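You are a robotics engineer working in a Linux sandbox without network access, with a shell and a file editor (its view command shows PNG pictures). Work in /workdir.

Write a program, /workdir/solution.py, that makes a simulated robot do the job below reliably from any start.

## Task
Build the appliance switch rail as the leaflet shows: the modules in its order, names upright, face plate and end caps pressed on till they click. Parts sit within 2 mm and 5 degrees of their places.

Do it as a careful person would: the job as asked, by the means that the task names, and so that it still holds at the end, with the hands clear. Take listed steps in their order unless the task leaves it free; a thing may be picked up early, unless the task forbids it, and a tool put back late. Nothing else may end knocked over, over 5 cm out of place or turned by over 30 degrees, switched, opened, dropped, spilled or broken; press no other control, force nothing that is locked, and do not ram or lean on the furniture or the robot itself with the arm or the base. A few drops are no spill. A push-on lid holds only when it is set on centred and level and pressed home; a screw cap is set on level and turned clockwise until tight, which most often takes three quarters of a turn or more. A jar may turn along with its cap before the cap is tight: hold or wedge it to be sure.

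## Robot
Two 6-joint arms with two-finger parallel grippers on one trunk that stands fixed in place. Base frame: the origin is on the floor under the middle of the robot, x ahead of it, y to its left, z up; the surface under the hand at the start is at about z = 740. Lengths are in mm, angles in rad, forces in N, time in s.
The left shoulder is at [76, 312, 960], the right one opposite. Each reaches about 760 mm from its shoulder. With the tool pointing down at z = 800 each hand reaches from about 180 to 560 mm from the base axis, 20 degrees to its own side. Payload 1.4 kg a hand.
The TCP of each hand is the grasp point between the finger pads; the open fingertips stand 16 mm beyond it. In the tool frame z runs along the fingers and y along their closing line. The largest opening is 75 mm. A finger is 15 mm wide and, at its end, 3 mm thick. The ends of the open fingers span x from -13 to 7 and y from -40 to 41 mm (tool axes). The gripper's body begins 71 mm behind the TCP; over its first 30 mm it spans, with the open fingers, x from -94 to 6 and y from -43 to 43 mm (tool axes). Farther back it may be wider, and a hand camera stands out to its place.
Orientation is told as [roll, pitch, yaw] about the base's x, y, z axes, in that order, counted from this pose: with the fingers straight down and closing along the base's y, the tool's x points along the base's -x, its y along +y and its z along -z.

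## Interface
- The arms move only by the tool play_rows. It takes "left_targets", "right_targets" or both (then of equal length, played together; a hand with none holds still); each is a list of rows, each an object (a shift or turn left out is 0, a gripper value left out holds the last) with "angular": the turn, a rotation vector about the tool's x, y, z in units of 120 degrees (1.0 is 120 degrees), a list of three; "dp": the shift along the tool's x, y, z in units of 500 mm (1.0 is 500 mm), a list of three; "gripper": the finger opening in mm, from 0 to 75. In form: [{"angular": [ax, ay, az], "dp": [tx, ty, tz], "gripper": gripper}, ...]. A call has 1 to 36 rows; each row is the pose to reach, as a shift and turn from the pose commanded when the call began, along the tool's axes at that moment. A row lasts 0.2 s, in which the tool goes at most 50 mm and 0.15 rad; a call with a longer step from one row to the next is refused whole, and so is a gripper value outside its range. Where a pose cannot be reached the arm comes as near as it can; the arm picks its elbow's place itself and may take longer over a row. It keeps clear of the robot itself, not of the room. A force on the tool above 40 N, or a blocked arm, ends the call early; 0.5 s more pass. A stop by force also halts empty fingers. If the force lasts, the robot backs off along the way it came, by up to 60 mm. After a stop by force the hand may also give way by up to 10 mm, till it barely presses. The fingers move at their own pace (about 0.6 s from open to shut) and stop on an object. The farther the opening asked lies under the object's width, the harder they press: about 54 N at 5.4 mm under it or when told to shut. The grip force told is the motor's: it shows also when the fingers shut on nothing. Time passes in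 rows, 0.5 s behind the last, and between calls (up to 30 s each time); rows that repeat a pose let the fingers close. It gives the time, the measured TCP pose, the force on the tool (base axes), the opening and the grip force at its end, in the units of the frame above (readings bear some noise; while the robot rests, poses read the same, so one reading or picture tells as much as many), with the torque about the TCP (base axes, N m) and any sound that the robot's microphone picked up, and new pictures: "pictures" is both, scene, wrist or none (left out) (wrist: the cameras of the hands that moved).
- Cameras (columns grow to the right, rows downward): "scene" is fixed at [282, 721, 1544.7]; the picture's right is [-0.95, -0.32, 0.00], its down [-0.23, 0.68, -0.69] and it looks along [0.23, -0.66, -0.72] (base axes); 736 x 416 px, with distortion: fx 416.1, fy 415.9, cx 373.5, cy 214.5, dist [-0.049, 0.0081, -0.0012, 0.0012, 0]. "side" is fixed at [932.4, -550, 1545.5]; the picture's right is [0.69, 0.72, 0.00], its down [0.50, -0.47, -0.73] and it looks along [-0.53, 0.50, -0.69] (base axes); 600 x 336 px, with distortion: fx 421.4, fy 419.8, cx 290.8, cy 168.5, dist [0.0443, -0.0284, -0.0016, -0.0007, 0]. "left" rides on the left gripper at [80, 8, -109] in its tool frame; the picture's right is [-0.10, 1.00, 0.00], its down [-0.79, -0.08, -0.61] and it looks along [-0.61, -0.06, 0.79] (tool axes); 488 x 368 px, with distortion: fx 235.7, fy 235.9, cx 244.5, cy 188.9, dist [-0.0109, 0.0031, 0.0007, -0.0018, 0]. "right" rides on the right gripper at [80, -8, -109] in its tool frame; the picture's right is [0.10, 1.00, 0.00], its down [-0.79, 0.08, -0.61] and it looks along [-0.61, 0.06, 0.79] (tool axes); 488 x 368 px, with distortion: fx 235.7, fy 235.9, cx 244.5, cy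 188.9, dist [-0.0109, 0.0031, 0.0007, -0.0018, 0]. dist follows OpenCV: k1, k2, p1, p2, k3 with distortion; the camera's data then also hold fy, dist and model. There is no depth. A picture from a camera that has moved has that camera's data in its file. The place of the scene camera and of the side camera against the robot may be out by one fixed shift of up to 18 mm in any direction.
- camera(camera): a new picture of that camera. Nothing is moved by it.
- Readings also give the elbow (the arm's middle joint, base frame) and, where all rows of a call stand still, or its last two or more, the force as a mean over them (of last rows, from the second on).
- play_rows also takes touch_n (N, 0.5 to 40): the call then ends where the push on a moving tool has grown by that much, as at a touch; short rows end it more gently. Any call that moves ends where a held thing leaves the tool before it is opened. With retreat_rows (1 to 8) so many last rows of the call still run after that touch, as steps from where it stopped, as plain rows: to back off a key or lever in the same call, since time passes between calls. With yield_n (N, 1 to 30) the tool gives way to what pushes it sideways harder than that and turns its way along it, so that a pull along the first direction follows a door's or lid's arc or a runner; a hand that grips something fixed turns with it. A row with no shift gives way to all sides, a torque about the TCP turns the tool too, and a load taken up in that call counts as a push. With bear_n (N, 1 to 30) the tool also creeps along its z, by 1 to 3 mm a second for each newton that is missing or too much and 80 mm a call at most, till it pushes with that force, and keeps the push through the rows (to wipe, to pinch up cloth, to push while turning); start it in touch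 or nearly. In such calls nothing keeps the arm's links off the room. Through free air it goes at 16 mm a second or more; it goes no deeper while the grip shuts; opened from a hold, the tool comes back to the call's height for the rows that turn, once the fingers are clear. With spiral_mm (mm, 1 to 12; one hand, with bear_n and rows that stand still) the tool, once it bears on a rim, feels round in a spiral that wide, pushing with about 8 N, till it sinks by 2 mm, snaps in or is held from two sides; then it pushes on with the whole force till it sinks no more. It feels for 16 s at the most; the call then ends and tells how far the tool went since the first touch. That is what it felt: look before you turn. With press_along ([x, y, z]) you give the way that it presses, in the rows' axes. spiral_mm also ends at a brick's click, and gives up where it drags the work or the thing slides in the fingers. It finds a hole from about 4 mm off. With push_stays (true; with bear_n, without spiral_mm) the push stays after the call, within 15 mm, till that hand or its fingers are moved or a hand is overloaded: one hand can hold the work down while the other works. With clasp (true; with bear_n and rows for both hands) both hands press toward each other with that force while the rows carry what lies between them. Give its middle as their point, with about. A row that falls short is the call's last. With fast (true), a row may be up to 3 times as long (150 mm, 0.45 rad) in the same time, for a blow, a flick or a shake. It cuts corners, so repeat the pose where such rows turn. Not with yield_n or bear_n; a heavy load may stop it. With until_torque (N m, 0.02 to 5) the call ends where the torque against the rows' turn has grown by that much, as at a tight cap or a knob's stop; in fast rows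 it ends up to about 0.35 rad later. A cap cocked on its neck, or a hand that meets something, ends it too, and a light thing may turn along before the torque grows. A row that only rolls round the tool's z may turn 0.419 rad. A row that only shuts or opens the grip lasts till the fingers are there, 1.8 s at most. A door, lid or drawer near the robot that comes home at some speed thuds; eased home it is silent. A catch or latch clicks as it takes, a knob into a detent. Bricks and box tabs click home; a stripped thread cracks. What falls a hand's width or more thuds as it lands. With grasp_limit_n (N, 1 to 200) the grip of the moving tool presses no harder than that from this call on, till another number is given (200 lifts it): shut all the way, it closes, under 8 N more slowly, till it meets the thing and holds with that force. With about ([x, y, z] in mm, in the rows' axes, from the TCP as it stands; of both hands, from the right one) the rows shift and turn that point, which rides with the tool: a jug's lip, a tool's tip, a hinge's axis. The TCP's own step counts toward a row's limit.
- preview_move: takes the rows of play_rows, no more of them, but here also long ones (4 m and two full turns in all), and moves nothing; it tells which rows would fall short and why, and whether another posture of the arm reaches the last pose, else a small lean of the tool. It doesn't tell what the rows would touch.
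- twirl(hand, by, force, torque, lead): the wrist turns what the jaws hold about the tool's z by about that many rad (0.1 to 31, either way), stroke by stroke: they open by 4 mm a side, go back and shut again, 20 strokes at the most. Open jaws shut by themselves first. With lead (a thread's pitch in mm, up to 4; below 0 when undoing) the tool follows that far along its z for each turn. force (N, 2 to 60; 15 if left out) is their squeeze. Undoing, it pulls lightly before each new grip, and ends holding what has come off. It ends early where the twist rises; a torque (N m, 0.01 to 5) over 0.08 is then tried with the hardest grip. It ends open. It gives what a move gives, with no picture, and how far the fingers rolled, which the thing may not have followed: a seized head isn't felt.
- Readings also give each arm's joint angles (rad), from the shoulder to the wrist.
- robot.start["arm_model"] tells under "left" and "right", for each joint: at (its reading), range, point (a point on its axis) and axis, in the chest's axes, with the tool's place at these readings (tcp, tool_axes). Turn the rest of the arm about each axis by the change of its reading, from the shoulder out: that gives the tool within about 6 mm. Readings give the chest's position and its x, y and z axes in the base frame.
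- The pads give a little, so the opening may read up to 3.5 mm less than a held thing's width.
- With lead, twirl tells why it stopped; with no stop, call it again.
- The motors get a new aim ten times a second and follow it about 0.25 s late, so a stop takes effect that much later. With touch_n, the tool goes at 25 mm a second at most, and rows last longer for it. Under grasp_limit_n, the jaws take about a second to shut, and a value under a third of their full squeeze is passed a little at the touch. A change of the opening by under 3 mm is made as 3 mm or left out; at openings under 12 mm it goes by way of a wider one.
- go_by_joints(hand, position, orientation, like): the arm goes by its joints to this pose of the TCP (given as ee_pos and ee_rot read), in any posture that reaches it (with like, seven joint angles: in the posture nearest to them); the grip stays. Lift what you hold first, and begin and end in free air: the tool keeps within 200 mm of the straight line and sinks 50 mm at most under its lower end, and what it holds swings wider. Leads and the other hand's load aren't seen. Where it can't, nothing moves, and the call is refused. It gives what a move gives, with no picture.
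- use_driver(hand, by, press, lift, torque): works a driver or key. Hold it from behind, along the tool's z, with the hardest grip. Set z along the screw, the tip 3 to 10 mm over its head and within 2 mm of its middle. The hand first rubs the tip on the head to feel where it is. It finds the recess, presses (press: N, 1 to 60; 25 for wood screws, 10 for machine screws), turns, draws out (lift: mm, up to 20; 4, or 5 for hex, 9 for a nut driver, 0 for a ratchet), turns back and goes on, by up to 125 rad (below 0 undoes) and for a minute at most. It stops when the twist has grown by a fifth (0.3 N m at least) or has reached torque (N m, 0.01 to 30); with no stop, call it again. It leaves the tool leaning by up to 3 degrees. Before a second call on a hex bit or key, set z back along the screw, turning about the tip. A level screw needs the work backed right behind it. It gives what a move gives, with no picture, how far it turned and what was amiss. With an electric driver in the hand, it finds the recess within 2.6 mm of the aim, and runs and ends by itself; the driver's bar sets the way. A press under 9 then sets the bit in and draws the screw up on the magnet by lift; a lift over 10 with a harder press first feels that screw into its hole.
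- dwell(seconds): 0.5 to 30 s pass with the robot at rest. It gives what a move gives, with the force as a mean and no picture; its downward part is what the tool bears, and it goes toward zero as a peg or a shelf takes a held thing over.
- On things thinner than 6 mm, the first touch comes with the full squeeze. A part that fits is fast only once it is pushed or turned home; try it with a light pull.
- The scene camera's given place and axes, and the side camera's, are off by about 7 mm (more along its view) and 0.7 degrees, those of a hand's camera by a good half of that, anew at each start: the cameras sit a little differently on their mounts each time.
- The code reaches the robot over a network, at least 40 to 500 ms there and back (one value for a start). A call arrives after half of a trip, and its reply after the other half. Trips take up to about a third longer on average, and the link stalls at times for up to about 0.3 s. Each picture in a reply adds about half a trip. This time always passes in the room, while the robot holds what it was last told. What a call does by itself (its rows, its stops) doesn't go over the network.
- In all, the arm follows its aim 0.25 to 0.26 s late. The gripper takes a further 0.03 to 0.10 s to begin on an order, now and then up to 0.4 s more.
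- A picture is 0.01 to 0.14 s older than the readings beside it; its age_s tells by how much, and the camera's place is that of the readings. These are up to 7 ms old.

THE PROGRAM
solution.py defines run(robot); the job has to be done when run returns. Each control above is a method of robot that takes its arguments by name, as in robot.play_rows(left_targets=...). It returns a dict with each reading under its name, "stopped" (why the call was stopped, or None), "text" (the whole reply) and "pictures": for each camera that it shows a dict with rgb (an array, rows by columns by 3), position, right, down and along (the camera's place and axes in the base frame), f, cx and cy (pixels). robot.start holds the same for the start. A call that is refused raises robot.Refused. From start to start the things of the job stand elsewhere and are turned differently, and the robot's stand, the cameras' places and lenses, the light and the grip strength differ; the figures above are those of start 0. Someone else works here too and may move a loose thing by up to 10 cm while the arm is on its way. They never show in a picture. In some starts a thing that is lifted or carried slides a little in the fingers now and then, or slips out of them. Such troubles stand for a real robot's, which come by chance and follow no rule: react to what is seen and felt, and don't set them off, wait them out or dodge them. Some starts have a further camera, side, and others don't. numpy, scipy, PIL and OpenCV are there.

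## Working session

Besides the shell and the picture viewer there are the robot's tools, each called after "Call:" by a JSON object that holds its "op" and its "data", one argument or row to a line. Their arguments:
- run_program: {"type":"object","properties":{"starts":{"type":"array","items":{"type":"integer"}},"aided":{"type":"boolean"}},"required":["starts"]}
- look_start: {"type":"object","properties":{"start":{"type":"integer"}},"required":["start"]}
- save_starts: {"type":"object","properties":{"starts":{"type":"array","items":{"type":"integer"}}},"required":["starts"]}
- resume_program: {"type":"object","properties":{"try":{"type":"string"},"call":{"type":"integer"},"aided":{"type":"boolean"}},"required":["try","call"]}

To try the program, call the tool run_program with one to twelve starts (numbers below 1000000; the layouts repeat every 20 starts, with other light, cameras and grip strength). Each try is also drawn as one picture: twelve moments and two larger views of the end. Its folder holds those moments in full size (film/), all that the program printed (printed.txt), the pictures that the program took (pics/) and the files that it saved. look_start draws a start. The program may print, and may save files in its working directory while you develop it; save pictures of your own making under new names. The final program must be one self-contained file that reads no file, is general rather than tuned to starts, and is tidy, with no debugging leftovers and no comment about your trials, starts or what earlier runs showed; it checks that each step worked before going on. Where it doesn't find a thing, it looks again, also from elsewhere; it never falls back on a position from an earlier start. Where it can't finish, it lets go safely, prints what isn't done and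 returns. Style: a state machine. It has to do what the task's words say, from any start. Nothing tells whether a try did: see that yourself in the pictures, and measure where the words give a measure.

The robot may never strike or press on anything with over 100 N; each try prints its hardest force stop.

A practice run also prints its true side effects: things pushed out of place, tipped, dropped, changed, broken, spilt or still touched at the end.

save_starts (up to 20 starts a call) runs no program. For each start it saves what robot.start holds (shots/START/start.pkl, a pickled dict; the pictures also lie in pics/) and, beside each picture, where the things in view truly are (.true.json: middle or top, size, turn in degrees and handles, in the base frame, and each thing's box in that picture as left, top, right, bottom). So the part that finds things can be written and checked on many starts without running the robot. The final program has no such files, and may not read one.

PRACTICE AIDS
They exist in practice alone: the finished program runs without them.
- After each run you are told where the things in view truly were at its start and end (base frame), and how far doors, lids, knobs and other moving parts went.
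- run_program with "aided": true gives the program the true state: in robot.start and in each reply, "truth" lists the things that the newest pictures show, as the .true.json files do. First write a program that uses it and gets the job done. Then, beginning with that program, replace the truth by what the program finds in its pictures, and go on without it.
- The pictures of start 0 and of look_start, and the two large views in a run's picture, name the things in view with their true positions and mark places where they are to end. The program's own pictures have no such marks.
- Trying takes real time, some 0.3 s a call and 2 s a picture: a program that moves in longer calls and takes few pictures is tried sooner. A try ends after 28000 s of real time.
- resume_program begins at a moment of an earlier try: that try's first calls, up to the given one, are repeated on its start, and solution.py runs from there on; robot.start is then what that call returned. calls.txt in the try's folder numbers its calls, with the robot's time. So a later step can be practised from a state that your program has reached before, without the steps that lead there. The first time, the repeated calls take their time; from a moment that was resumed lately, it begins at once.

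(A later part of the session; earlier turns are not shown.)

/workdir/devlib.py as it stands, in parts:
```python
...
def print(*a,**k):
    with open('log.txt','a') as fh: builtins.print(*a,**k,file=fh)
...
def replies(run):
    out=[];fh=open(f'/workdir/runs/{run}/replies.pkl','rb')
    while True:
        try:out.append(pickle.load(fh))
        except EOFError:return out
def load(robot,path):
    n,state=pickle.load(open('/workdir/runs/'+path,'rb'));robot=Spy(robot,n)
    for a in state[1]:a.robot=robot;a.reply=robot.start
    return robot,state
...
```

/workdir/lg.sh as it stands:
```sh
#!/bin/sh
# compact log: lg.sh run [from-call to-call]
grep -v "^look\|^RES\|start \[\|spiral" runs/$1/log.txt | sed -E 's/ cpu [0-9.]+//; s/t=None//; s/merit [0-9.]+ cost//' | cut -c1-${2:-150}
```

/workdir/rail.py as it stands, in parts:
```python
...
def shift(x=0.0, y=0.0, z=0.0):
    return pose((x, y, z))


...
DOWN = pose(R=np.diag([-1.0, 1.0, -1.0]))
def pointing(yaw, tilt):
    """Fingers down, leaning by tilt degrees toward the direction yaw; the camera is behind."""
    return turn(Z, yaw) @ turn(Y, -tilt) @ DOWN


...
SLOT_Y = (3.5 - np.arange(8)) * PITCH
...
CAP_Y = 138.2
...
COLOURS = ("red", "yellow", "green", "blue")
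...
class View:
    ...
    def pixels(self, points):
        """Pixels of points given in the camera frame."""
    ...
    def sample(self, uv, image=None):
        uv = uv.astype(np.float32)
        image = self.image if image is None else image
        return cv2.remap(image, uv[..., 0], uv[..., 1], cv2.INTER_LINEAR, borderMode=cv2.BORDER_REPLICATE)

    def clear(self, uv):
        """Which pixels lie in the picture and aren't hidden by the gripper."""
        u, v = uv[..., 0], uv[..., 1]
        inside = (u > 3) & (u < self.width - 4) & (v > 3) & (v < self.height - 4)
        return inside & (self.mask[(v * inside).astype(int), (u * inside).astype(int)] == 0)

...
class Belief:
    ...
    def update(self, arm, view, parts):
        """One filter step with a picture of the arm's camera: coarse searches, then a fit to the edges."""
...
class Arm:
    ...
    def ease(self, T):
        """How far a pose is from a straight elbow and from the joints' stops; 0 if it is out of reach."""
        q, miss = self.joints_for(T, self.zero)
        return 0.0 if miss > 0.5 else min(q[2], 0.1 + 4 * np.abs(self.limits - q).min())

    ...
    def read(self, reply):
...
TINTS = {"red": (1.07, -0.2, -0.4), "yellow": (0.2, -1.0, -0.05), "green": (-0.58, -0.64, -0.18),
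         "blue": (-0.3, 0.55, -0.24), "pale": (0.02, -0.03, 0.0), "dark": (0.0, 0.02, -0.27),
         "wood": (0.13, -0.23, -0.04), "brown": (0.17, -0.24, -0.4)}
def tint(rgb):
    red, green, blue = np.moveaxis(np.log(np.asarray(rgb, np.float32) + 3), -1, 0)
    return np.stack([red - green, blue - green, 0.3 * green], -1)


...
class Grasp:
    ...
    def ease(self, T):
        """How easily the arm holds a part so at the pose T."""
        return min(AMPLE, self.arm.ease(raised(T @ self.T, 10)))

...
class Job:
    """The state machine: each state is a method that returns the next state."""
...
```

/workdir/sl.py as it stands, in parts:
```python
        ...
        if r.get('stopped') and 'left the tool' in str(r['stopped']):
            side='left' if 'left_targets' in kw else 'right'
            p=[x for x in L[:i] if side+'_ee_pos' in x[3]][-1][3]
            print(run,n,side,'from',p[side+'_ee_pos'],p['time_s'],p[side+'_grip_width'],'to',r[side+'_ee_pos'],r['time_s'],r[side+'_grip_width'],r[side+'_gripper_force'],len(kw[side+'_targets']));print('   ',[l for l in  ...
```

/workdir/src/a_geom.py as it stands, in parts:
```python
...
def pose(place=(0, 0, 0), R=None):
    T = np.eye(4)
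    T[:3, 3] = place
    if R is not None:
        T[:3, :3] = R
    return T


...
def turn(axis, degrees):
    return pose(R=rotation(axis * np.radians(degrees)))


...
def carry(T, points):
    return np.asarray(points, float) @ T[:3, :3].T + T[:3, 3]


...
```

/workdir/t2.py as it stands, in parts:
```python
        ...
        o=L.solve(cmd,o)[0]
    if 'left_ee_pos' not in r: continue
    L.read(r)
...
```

View /workdir/v/a.jpg

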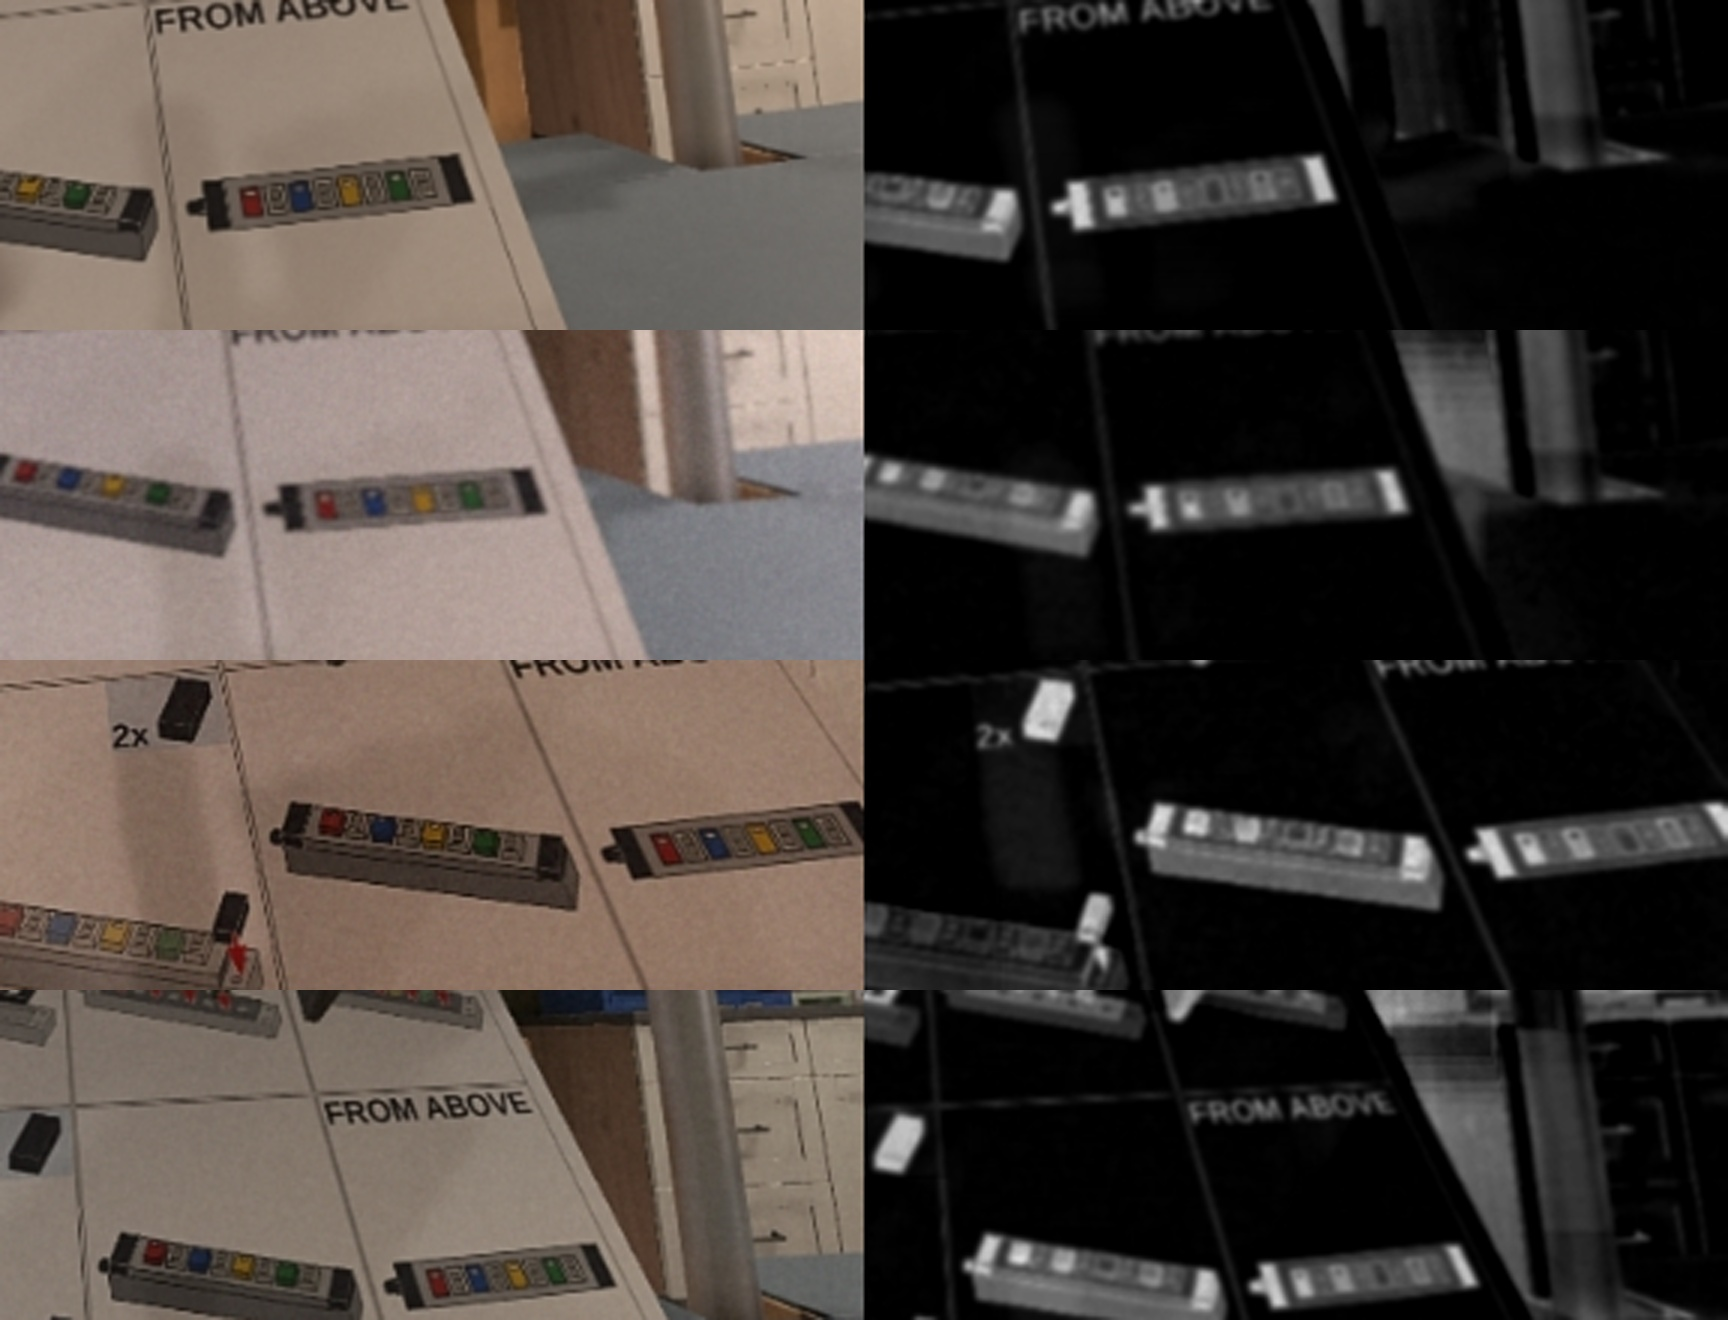

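```bash
cd /workdir; cat > lf3.py <<'E'
import pickle,time,collections,sys
from rail import *
def drawing():
    """How dark the leaflet draws the rail from above, and the map from mm to this picture's pixels."""
    x, y = np.meshgrid(np.arange(-48, 49.0, 3), np.arange(-180, 190.0, 3), indexing="ij")
    body = (np.abs(x) < 26) & (np.abs(y) < 151)
    ink = 0.45 * body + 0.55 * (body & (np.abs(y) > 126)) + (np.abs(x) < 8) * (np.abs(y - 161) < 10)
    return cv2.GaussianBlur(ink.astype(np.float32), (0, 0), 1.0), np.array([[0, 3, -48], [3, 0, -180], [0, 0, 1.0]])
def mapped(H, points):
    return cv2.perspectiveTransform(np.array([points], float), H)
def rl(view,info):
    rgb = cv2.GaussianBlur(view.rgb, (0, 0), 1.0)
    shade = tint(rgb) - tint(cv2.morphologyEx(cv2.GaussianBlur(rgb, (0, 0), 1.5), cv2.MORPH_CLOSE, np.ones((31, 31))))
    ink = -shade[..., 2] / 0.3
    smooth = cv2.GaussianBlur(ink, (0, 0), 2.0)
    blots = np.argwhere((smooth == cv2.dilate(smooth, np.ones((7, 7)))) & (smooth > 0.6) & (view.mask == 0))[:, ::-1]
    template, to_mm = drawing()
    border = [(x, y) for x in (-45, 45) for y in np.linspace(-170, 170, 11)]
    best = 0.0, None
    for a, b in permutations(blots, 2):
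        half = (a - b) / (2 * CAP_Y)
        H = np.r_[np.c_[(half[1], -half[0]), half, (a + b) / 2], [Z]]
        if 55 < np.linalg.norm(a - b) < 170 and np.median(view.sample(mapped(H, border), ink)) < 0.1 and view.sample(mapped(H, [(0,y) for y in SLOT_Y]), ink).min() > 0.2:
            info['n']=info.get('n',0)+1
            try:
                fit, H = cv2.findTransformECC(template, ink, (H @ to_mm).astype(np.float32), cv2.MOTION_HOMOGRAPHY, (3, 30, 1e-4), None, 1)
            except cv2.error:
                continue
            H = H @ np.linalg.inv(to_mm)
            if fit > best[0] and view.clear(mapped(H, border)).all():
                best = fit, H
    fit,H=best
    if H is None:return None
    hues = np.array([TINTS[name][:2] for name in COLOURS])
    hues /= np.linalg.norm(hues, axis=1, keepdims=True)
    strength = view.sample(mapped(H,[(0, y) for y in SLOT_Y]),shade)[0][:, :2] @ hues.T
    slots = dict(zip(strength.argmax(0), COLOURS))
    clarity = strength.max(0).min() - np.abs(np.delete(strength, list(slots), 0)).max()
    g,be=view.sample(mapped(H,[(0,161),(0,-161)]),ink)[0]
    info.update(fit=fit,clarity=clarity,gland=g-be,size=np.linalg.norm(np.diff(mapped(H,[(0,138),(0,-138)])[0],axis=0)))
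    return [slots.get(slot, "pale") for slot in range(8)]
out=[]
for f,v in pickle.load(open('tmp/leaf.pkl','rb')):
    info={};t=time.process_time();r=rl(v,info);info['t']=time.process_time()-t
    k='none' if r is None else 'ok' if r==['red','pale','blue','pale','yellow','pale','green','pale'] else 'BAD'
    out.append((f,k,v.T[2,2]>-0.15 and v.T[0,2]>.95,info))
pickle.dump(out,open('tmp/lf3.pkl','wb'))
print(collections.Counter((k,l) for f,k,l,i in out),max(i['t'] for *_,i in out))
def show(L):
    for f,k,l,i in L:print(f[5:],k,l,' '.join(f'{a} {b:.3f}' for a,b in i.items()))
show(sorted([o for o in out if o[1]=='BAD'],key=lambda o:-o[3]['fit'])[:8]);print()
show(sorted([o for o in out if o[1]=='ok' and o[2]],key=lambda o:o[3]['fit'])[:6]);print()
show(sorted([o for o in out if o[1]=='ok' and o[2]],key=lambda o:o[3]['clarity'])[:4]);print()
show([o for o in out if o[1]!='ok' and o[2]][:10])
E
python lf3.py
```

```text
Counter({('BAD', np.False_): 520, ('ok', np.True_): 52, ('none', np.False_): 45, ('ok', np.False_): 18, ('BAD', np.True_): 2}) 2.949385570000004
019_start100/pics/041_left.json BAD False n 234.000 fit 0.918 clarity -0.006 gland 0.589 size 56.088 t 1.440
025_start421/pics/023_left.json BAD True n 16.000 fit 0.912 clarity -0.024 gland 0.805 size 86.077 t 0.224
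025_start413/pics/030_left.json BAD False n 40.000 fit 0.910 clarity 0.008 gland 0.700 size 68.538 t 0.515
025_start413/pics/034_left.json BAD False n 32.000 fit 0.905 clarity -0.005 gland 0.985 size 69.637 t 0.382
025_start413/pics/032_left.json BAD False n 42.000 fit 0.904 clarity -0.003 gland 0.902 size 69.627 t 0.391
019_start113/pics/038_left.json BAD False n 78.000 fit 0.903 clarity -0.020 gland 0.644 size 66.433 t 0.639
025_start423/pics/032_left.json BAD False n 12.000 fit 0.884 clarity -0.170 gland 1.101 size 58.712 t 0.240
025_start423/pics/028_left.json BAD False n 16.000 fit 0.881 clarity -0.155 gland 1.208 size 57.968 t 0.284

019_start101/pics/023_left.json ok True n 16.000 fit 0.916 clarity -0.003 gland 0.750 size 82.542 t 0.208
025_start413/pics/023_left.json ok True n 12.000 fit 0.929 clarity 0.513 gland 1.294 size 83.751 t 0.174
023_start316/pics/023_left.json ok True n 136.000 fit 0.931 clarity 0.509 gland 1.257 size 77.396 t 1.024
023_start319/pics/023_left.json ok True n 36.000 fit 0.939 clarity 0.488 gland 1.339 size 76.600 t 0.327
019_start100/pics/023_left.json ok True n 52.000 fit 0.939 clarity 0.515 gland 1.558 size 79.945 t 0.401
023_start308/pics/023_left.json ok True n 42.000 fit 0.940 clarity 0.440 gland 1.242 size 71.602 t 0.329

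019_start101/pics/023_left.json ok True n 16.000 fit 0.916 clarity -0.003 gland 0.750 size 82.542 t 0.208
023_start318/pics/023_left.json ok True n 18.000 fit 0.950 clarity 0.389 gland 1.086 size 59.029 t 0.238
024_start408/pics/023_left.json ok True n 126.000 fit 0.946 clarity 0.405 gland 1.168 size 69.618 t 0.786
024_start406/pics/023_left.json ok True n 10.000 fit 0.951 clarity 0.408 gland 1.229 size 63.439 t 0.167

024_start401/pics/023_left.json BAD True n 12.000 fit 0.847 clarity 0.004 gland 0.456 size 66.087 t 0.165
025_start421/pics/023_left.json BAD True n 16.000 fit 0.912 clarity -0.024 gland 0.805 size 86.077 t 0.224
```

```bash
cd /workdir; python - <<'E'
import pickle,collections
from rail import *
out=pickle.load(open('tmp/lf3.pkl','rb'))
print(collections.Counter((k,bool(l)) for f,k,l,i in out if k!='none' and i['fit']>.9 and i['clarity']>.25))
print(sorted([(round(i['clarity'],2),round(i['fit'],2)) for f,k,l,i in out if k=='BAD'])[::-1][:8])
class R:start=pickle.load(open('shots/1/start.pkl','rb'))
j=Job(R)
for a in j.arms:print(a.side,[(y,round(a.ease(shift(668,45+y,882)@pointing(0,55)),2)) for y in(-150,-120,-80,-60,-40,-20,40,100,170)])
E
```

```text
Counter({('ok', True): 51, ('ok', False): 15})
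[(np.float64(0.06), 0.87), (np.float64(0.04), 0.67), (np.float64(0.02), 0.79), (np.float64(0.01), 0.91), (np.float64(0.01), 0.81), (np.float64(0.01), 0.78), (np.float64(0.01), 0.75), (np.float64(-0.0), 0.9)]
left [(-150, 0.0), (-120, 0.0), (-80, 0.0), (-60, 0.0), (-40, np.float64(0.54)), (-20, np.float64(0.74)), (40, np.float64(1.07)), (100, np.float64(1.25)), (170, np.float64(1.38))]
right [(-150, np.float64(1.14)), (-120, np.float64(1.02)), (-80, np.float64(0.81)), (-60, np.float64(0.65)), (-40, np.float64(0.33)), (-20, 0.0), (40, 0.0), (100, 0.0), (170, 0.0)]
```

```bash
cd /workdir; ./lg.sh 025_start415 260 | sed -n 5,16p; ./lg.sh 025_start417 260 | sed -n 5,16p; python - <<'E'
from devlib import *
for run,n in(('025_start415',24),('025_start417',32)):
    L=replies(run);_,k,kw,r=L[n-1];p=[x for x in L[:n-1] if 'left_ee_pos' in x[3]][-1][3]
    roll,pitch,yaw=np.degrees(p['left_ee_rot']);T=pose(p['left_ee_pos'])@turn(Z,yaw)@turn(Y,pitch)@turn(X,roll)@DOWN
    print(run,[carry(T,np.array(row['dp'])*500).round().astype(int).tolist() for row in kw['left_targets']])
E
```

```text
## choose call 18  grid
   plan face plate left  0.000 at [655.6  45.6 760.3  -0.    0.   -0. ] [390. 215. 740.   0.   0.   0.]
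## pick call 18  grid
## put_aside call 23 t=44.2 grid
   [call 24 ] STOPPED stopped in row 16 (left hand): the held thing left the tool; the commanded pose is now the measured one
## recover call 24 t=47.9 grid
   TROUBLE the left arm was stopped: stopped in row 16 (left hand): the held thing left the tool; the commanded pose is now the measured one
   off [-97.7 170.3  -9.1  -0.    0.2  -0.3] clicked False open 0.0
## choose call 27 t=52.3 grid
## search call 27 t=52.3 grid
   missing [] gland 1 [('trough', [484.0, 46.0, 752.0, -0.0], 0.64), ('grid', [572.0, 46.0, 759.0, -0.0], 0.74), ('green module', [494.0, -161.0, 752.0, 1.0], 0.92), ('red module', [493.0, -226.0, 752.0, 1.0], 0.0), ('fuse', [493.0, -290.0, 752.0, 1.0], 0.0), 
## choose call 29  grid
## choose call 18  grid
   plan face plate left  0.025 at [656.2  45.  760.1  -0.    0.1   0. ] [390. 215. 740.   0.   0.   0.]
## pick call 18  grid
## put_aside call 31 t=50.5 grid
   [call 32 ] STOPPED stopped in row 4 (left hand): the held thing left the tool; the commanded pose is now the measured one
## recover call 32 t=52.1 grid
   TROUBLE the left arm was stopped: stopped in row 4 (left hand): the held thing left the tool; the commanded pose is now the measured one
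   off [173.7  -0.7  51.1  -0.3  -1.1  -0.1] clicked False open 0.0
## choose call 35 t=56.3 grid
## search call 35 t=56.3 grid
   missing [] gland 1 [('trough', [484.0, 45.0, 752.0, -0.0], 0.94), ('grid', [571.0, 45.0, 760.0, -0.0], 0.98), ('red module', [493.0, -227.0, 752.0, 1.0], 0.0), ('blue module', [569.0, 416.0, 752.0, 1.0], 0.0), ('green module', [493.0, -161.0, 752.0, 1.0], 0
## choose call 37  grid
025_start415 [[651, 138, 821], [650, 139, 847], [650, 139, 873], [624, 162, 870], [597, 179, 869], [570, 196, 868], [543, 214, 867], [516, 231, 866], [489, 249, 865], [462, 266, 864], [436, 284, 863], [409, 301, 862], [382, 319, 860], [379, 318, 828], [378, 318, 805], [378, 318, 791], [378, 318, 785], [378, 318, 782], [378, 318, 782]]
025_start417 [[647, 146, 801], [647, 146, 827], [647, 146, 853], [619, 169, 848], [592, 186, 848], [566, 203, 848], [539, 220, 848], [512, 237, 848], [485, 254, 848], [458, 271, 848], [432, 288, 847], [405, 305, 847], [378, 322, 847], [374, 321, 815], [374, 322, 792], [373, 322, 778], [373, 322, 771], [373, 322, 769], [373, 322, 768]]
```

```bash
cd /workdir; for r in 025_start412 025_start419; do grep -B7 -A7 "didn't close" runs/$r/log.txt | cut -c1-200; done; grep -B8 -A3 "get into place" runs/025_start415/log.txt | cut -c1-200; python - <<'E'
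from devlib import *
import re
for run in('025_start412','025_start419'):
    n=int(re.findall(r'recover call (\d+).*\n.*close',open(f'runs/{run}/log.txt').read())[0]);L=replies(run)
    for x in L[n-3:n+1]:print(run,x[0],x[1],[x[3].get(s+k) for s in('left','right') for k in('_grip_width','_gripper_force')],x[3].get('time_s'))
E
```

```text
look 70 left corr [ 0.4  0.7  0.6  0.1  0.1 -0.1] board:49/0.94 trough:153/0.97 grid:189/0.98 green:99/0.91 red:141/0.98 cpu 0.1
look 72 left corr [-0.9 -0.2  0.1  0.   0.1  0.1] board:50/0.98 trough:152/0.97 grid:177/1.00 green:110/0.89 red:141/0.96 cpu 0.1
look 74 left corr [ 0.3  0.8 -1.3 -0.  -0.1 -0.1] board:40/1.00 trough:154/0.90 grid:162/0.98 green:83/0.88 red:141/0.91 cpu 0.1
look 76 left corr [-0.6  0.2 -0.6 -0.1  0.   0.1] board:39/0.97 trough:150/0.94 grid:151/0.99 green:85/0.92 red:136/0.93 cpu 0.1
look 78 left corr [ 0.1  0.   0.4 -0.1  0.  -0. ] board:37/0.92 trough:154/0.86 grid:132/0.97 green:48/0.90 red:131/0.86 cpu 0.7
look 80 left corr [ 0.2 -0.5  1.1  0.1  0.1  0. ] board:38/0.87 trough:150/0.81 grid:133/0.96 green:59/0.92 red:135/0.89 cpu 0.1
## recover call 81 t=150.1 red module
   TROUBLE the fingers didn't close on the red module
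## choose call 83 t=153.8 red module
   plan red module left merit 0.85 cost 0.000 at [389.9 -76.4 740.2  -0.1   0.   -0.7]  cpu 0.0
## pick call 83 t=153.8 red module
look 85 left corr [-0.3 -0.2 -0.5  0.  -0.1  0. ] board:60/0.87 trough:149/0.96 grid:178/1.00 green:134/0.90 red:141/0.96 fuse:17/1.00 cpu 0.5
look 87 left corr [ 0.4  0.2 -0.3 -0.   0.  -0. ] board:40/0.85 trough:152/0.88 grid:143/0.99 green:95/0.89 red:141/0.89 cpu 0.1
look 89 left corr [-0.3  0.1 -0.4 -0.   0.   0. ] board:39/0.90 trough:151/0.89 grid:138/0.97 green:89/0.79 red:141/0.92 cpu 0.1
## fit call 90 t=162.9 red module
## choose call 92 t=None blue module
   plan blue module left merit 0.67 cost 0.025 at [568.1 416.1 752.6   0.    0.1   3. ]  cpu 0.1
## pick call 92 t=None blue module
look 94 left corr [-1.4 -0.1 -1.2  0.1 -0.4 -0. ] board:149/1.00 plate:349/0.82 blue:142/0.99 fuse:158/0.87 yellow:21/1.00 cap:120/0.75 cpu 0.3
look 96 left corr [-0.6  1.  -0.1 -0.1  0.1  0. ] board:135/0.99 plate:234/0.64 blue:141/0.96 fuse:115/0.87 cap:120/0.75 cpu 0.3
look 98 left corr [-0.3  0.2 -0.1  0.   0.   0.1] board:134/1.00 plate:233/0.67 blue:141/0.90 fuse:114/0.86 cap:120/0.73 cpu 0.1
## recover call 99 t=215.2 blue module
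   TROUBLE the fingers didn't close on the blue module
## choose call 101 t=219.3 blue module
   plan blue module left merit 0.72 cost 0.075 at [568.3 414.7 752.3  -0.    0.    0.1]  cpu 0.1
## pick call 101 t=219.3 blue module
look 103 left corr [ 0.8 -0.2  0.3  0.2 -0.1 -0. ] board:146/0.79 plate:271/0.75 blue:142/0.67 fuse:125/0.86 cap:120/0.69 cpu 0.5
look 105 left corr [-0.2  0.3 -0.1  0.  -0.1 -0.1] board:138/1.00 plate:179/0.72 blue:132/0.70 fuse:113/0.80 cap:120/0.72 cpu 0.1
## fit call 106 t=227.4 blue module
look 108 left corr [ 0.9 -1.3  1.1 -0.2  0.3  0.1] board:113/0.93 trough:164/0.97 grid:350/0.92 plate:273/0.88 blue:100/0.94 green:82/0.94 red:102/1.00 cpu 0.3
look 164 right corr [-0.4 -0.3  0.2 -0.  -0.   0. ] board:80/0.89 trough:22/0.95 fuse:143/0.92 fuse:158/0.84 cap:105/0.88 cpu 0.1
## fit call 165 t=290.8 fuse
look 167 right corr [ 0.9  0.2  1.3 -0.1  0.3  0. ] board:147/0.97 trough:130/0.87 grid:217/0.94 green:102/0.98 red:68/0.96 fuse:104/0.92 fuse:26/1.00 yellow:18/1.00 cap:105/1.00 plate:474/0.89 cpu 0.
look 169 right corr [ 0.1  0.5  0.4 -0.   0.1  0.1] board:157/0.92 trough:133/0.77 grid:189/0.95 green:118/0.93 red:58/0.90 fuse:87/0.94 blue:41/0.88 fuse:61/1.00 cap:103/1.00 plate:389/0.89 cpu 0.2
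look 171 right corr [-0.3 -0.2 -0.2  0.1 -0.   0. ] board:155/0.92 trough:125/0.75 grid:178/0.97 green:118/0.86 red:70/0.90 fuse:86/0.91 blue:45/0.87 fuse:64/1.00 cap:105/1.00 plate:401/0.88 cpu 0.2
look 173 right corr [ 1.3 -0.7 -0.  -0.   0.1  0. ] board:157/0.93 trough:122/0.75 grid:180/0.97 green:118/0.92 red:70/0.86 fuse:91/0.91 blue:26/0.77 fuse:58/1.00 cap:105/1.00 plate:416/0.84 cpu 0.2
look 175 right corr [-0.3  0.4  0.3 -0.   0.  -0. ] board:156/0.94 trough:151/0.75 grid:191/0.93 green:117/0.88 red:57/0.88 fuse:88/0.93 blue:24/0.83 fuse:60/1.00 cap:90/1.00 plate:389/0.89 cpu 0.2
## recover call 175 t=None fuse
   TROUBLE the right hand doesn't get into place with the fuse
   off [-0.2  1.8 35.5  8.3 -5.4  0.5] clicked False open 28.8
## choose call 176 t=304.6 fuse
## fit call 176 t=304.6 fuse
025_start412 79 play_rows [46.0, 0.1, 45.9, 0.0] 147.9
025_start412 80 camera [None, None, None, None] None
025_start412 81 play_rows [35.8, 56.5, 45.9, 0.0] 150.1
025_start412 82 play_rows [45.6, 0.1, 45.9, 0.0] 151.7
025_start419 97 play_rows [45.9, 0.1, 75.1, 0.0] 212.3
025_start419 98 camera [None, None, None, None] None
025_start419 99 play_rows [40.7, 56.8, 75.1, 0.1] 215.2
025_start419 100 play_rows [45.5, 0.1, 75.1, 0.1] 217.0
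```

```bash
cd /workdir && wc -l src/*.py && cat build.sh && cat src/a_geom.py src/b_kit.py
```

```text
   95 src/a_geom.py
  155 src/b_kit.py
  238 src/c_view.py
  182 src/d_belief.py
  238 src/e_arm.py
  167 src/f_find.py
   95 src/g_plan.py
  188 src/h_hand.py
  294 src/i_job.py
 1652 total
#!/bin/sh
cd /workdir; cat src/*.py > rail.py
"""Builds the appliance switch rail with two soft arms and their hand cameras.

The arm readings are some degrees off, so every picture is fitted to edge models of the kit.
One Kalman filter holds the poses of the parts and the reading errors of both arms.
Parts go in corner first, which lets the soft joints take up the last millimetres.
Lengths are in mm, forces in N; angles are in rad unless a name or a table says degrees.
"""
from functools import partial
from itertools import cycle, permutations, product

import cv2
import numpy as np

# --------------------------------------------------------------------------- poses

X, Y, Z = np.eye(3)


def rotation(rotvec):
    return cv2.Rodrigues(np.asarray(rotvec, float))[0]


def rotvec_of(R):
    v = np.array([R[2, 1] - R[1, 2], R[0, 2] - R[2, 0], R[1, 0] - R[0, 1]]) / 2
    sine, cosine = np.linalg.norm(v), (np.trace(R) - 1) / 2
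    if cosine < -0.9:
        return cv2.Rodrigues(R)[0].ravel()
    return v * np.arctan2(sine, cosine) / sine if sine > 1e-12 else v


def pose(place=(0, 0, 0), R=None):
    T = np.eye(4)
    T[:3, 3] = place
    if R is not None:
        T[:3, :3] = R
    return T


def shift(x=0.0, y=0.0, z=0.0):
    return pose((x, y, z))


def turn(axis, degrees):
    return pose(R=rotation(axis * np.radians(degrees)))


def inverse(T):
    return pose(-T[:3, :3].T @ T[:3, 3], T[:3, :3].T)


def carry(T, points):
    return np.asarray(points, float) @ T[:3, :3].T + T[:3, 3]


def about(point, motion):
    """The motion carried out about a point."""
    return pose(point) @ motion @ pose(-np.asarray(point, float))


def from_twist(twist):
    return pose(twist[:3], rotation(twist[3:]))


def to_twist(T):
    return np.r_[T[:3, 3], rotvec_of(T[:3, :3])]


def blend(A, B, share):
    return A @ from_twist(to_twist(inverse(A) @ B) * share)


def heading(T):
    return np.degrees(np.arctan2(T[1, 0], T[0, 0]))


def gap(A, B):
    """Distance in mm and angle in degrees between two poses."""
    twist = to_twist(inverse(A) @ B)
    return np.linalg.norm(twist[:3]), np.degrees(np.linalg.norm(twist[3:]))


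def adjoint(T):
    """Maps a small twist in the frame T to the same motion in T's parent frame."""
    R = T[:3, :3]
    return np.block([[R, np.cross(T[:3, 3], R.T).T], [np.zeros((3, 3)), R]])


DOWN = pose(R=np.diag([-1.0, 1.0, -1.0]))


def pointing(yaw, tilt):
    """Fingers down, leaning by tilt degrees toward the direction yaw; the camera is behind."""
    return turn(Z, yaw) @ turn(Y, -tilt) @ DOWN


# --------------------------------------------------------------------------- the kit
# Part frames: x across the rail, y along it toward the gland, z up from the part's underside.

TABLE_Z, BOARD_Z, BOARD_THICK = 740.0, 752.0, 10.3
BOARD_HALF = (125.0, 430.0)
PITCH = 28.0
SLOT_Y = (3.5 - np.arange(8)) * PITCH
TROUGH_HIGH, GRID_HIGH, PLATE_HIGH, MODULE_HIGH, CAP_HIGH = 34.0, 15.8, 13.5, 43.7, 24.3
GRID_SINK, MODULE_SINK, PIN_LONG = 8.0, 28.3, 10.6
CAP_Y = 138.2


class Shape:
    """Edge points with their directions and face normals, and boxes that block the view."""

    def __init__(self, spacing=2.0):
        self.spacing = spacing
        self.points, self.along, self.normals, self.boxes = [], [], [], []

    def edge(self, a, b, normal_a, normal_b):
        a, b = np.array(a, float), np.array(b, float)
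        length = np.linalg.norm(b - a)
        count = max(1, int((length - 2) / self.spacing))
        margin = min(1.5 / length, 1 / 3)
        for share in margin + (1 - 2 * margin) * (np.arange(count) + 0.5) / count:
            self.points.append(a + (b - a) * share)
            self.along.append((b - a) / length)
            self.normals.append([normal_a, normal_b])

    def rim(self, hx, hy, z, y=0.0, up=1, out=1, ends=True):
        for s in (1, -1):
            self.edge((s * hx, y - hy, z), (s * hx, y + hy, z), up * Z, out * s * X)
            if ends:
                self.edge((-hx, y + s * hy, z), (hx, y + s * hy, z), up * Z, out * s * Y)

    def posts(self, hx, hy, low, high):
        for s in (1, -1):
            for t in (1, -1):
                self.edge((s * hx, t * hy, low), (s * hx, t * hy, high), s * X, t * Y)

    def ring(self, centre, radius):
        for angle in np.arange(12) * np.pi / 6:
            self.points.append(centre + radius * np.array([np.cos(angle), np.sin(angle), 0]))
            self.along.append([-np.sin(angle), np.cos(angle), 0])
            self.normals.append([Z, Z])

    def box(self, xs, ys, zs):
        self.boxes.append([[min(xs), min(ys), min(zs)], [max(xs), max(ys), max(zs)]])

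    def ladder(self, hx, hy, low, high, window_x, window_y):
        for s in (1, -1):
            self.box((s * window_x, s * hx), (-hy, hy), (low, high))
        for ys in zip(np.r_[hy, SLOT_Y - window_y], np.r_[SLOT_Y + window_y, -hy]):
            self.box((-window_x, window_x), ys, (low, high))
        self.rim(hx, hy, high)
        self.posts(hx, hy, 0, high)
        for y in SLOT_Y:
            self.rim(window_x, window_y, high, y, out=-1)

    def finish(self):
        for name in ("points", "along", "normals", "boxes"):
            setattr(self, name, np.array(getattr(self, name), float))
        self.low, self.high = self.boxes[:, 0].min(0), self.boxes[:, 1].max(0)
        self.centre = (self.low + self.high) / 2
        self.radius = np.linalg.norm(self.high - self.centre)
        return self


def make_shapes():
    board = Shape(6.0)
    board.rim(*BOARD_HALF, 0)
    board.rim(*BOARD_HALF, -BOARD_THICK, up=-1)
    board.box((-BOARD_HALF[0], BOARD_HALF[0]), (-BOARD_HALF[1], BOARD_HALF[1]), (-BOARD_THICK, -0.6))

    trough = Shape()
    for s in (1, -1):
        trough.box((s * 24, s * 26.9), (-150.2, 150.2), (0, TROUGH_HIGH))
        trough.box((-26.9, 26.9), (s * 125.6, s * 150.2), (0, TROUGH_HIGH))
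        for t in (1, -1):
            trough.ring(np.array([t * 14, s * CAP_Y, TROUGH_HIGH]), 4.1)
    trough.box((-26.9, 26.9), (-150.2, 150.2), (0, 2))
    trough.rim(26.9, 150.2, TROUGH_HIGH)
    trough.rim(24, 125.6, TROUGH_HIGH, out=-1)
    trough.posts(26.9, 150.2, 8, TROUGH_HIGH)

    grid = Shape()
    grid.ladder(23.5, 125, 0, GRID_HIGH, 18.2, 11.45)
    grid.rim(23.5, 125, 0, up=-1)

    plate = Shape()
    plate.ladder(27, 125, PLATE_HIGH - 2, PLATE_HIGH, 15.7, 11.15)
    plate.rim(27, 125, 0, up=-1, ends=False)
    for s in (1, -1):
        plate.box((s * 25, s * 27), (-125, 125), (0, PLATE_HIGH))

    module = Shape()
    flange = MODULE_SINK + 1.5
    module.box((-17.6, 17.6), (-10.7, 10.7), (0, MODULE_SINK))
    module.box((-21.2, 21.2), (-13, 13), (MODULE_SINK, flange))
    module.box((-14.75, 14.75), (-10.4, 10.4), (flange, MODULE_HIGH))
    module.rim(17.6, 10.7, 0, up=-1)
    module.posts(17.6, 10.7, 0, MODULE_SINK)
    module.rim(21.2, 13, flange)
    module.rim(14.75, 10.4, MODULE_HIGH)
    module.posts(14.75, 10.4, flange, MODULE_HIGH)

    cap = Shape()
    cap.box((-26.3, 26.3), (-11.3, 11.3), (PIN_LONG, CAP_HIGH))
    cap.rim(26.3, 11.3, CAP_HIGH)
    cap.rim(26.3, 11.3, PIN_LONG, up=-1)
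    cap.posts(26.3, 11.3, PIN_LONG, CAP_HIGH)

    shapes = dict(board=board, trough=trough, grid=grid, plate=plate, module=module, cap=cap)
    return {kind: shape.finish() for kind, shape in shapes.items()}


SHAPES = make_shapes()
COLOURS = ("red", "yellow", "green", "blue")
KIT = ([("trough", "pale"), ("grid", "dark"), ("plate", "pale")] + [("module", colour) for colour in COLOURS]
       + [("module", "pale")] * 4 + [("cap", "dark")] * 2)
LONG = ("trough", "grid", "plate")


def name_of(kind, colour):
    if kind == "module":
        return f"{colour} module" if colour in COLOURS else "fuse"
    return {"plate": "face plate", "cap": "end cap"}.get(kind, kind)


class Part:
    """A thing of the kit. Its pose T is in the room, in the tool frame of its holder, or on its base."""

    def __init__(self, kind, T, colour=None):
        self.kind, self.T, self.colour = kind, T, colour
        self.holder = self.base = None
        self.seen, self.match = 0, 0.0

    @property
    def name(self):
        return name_of(self.kind, self.colour)

    @property
    def shape(self):
        return SHAPES[self.kind]

    @property
    def world(self):
        if self.holder:
            return self.holder.tool @ self.T
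        return self.base.T @ self.T if self.base else self.T

    def correct(self, step):
        self.T = self.T @ from_twist(step)
```

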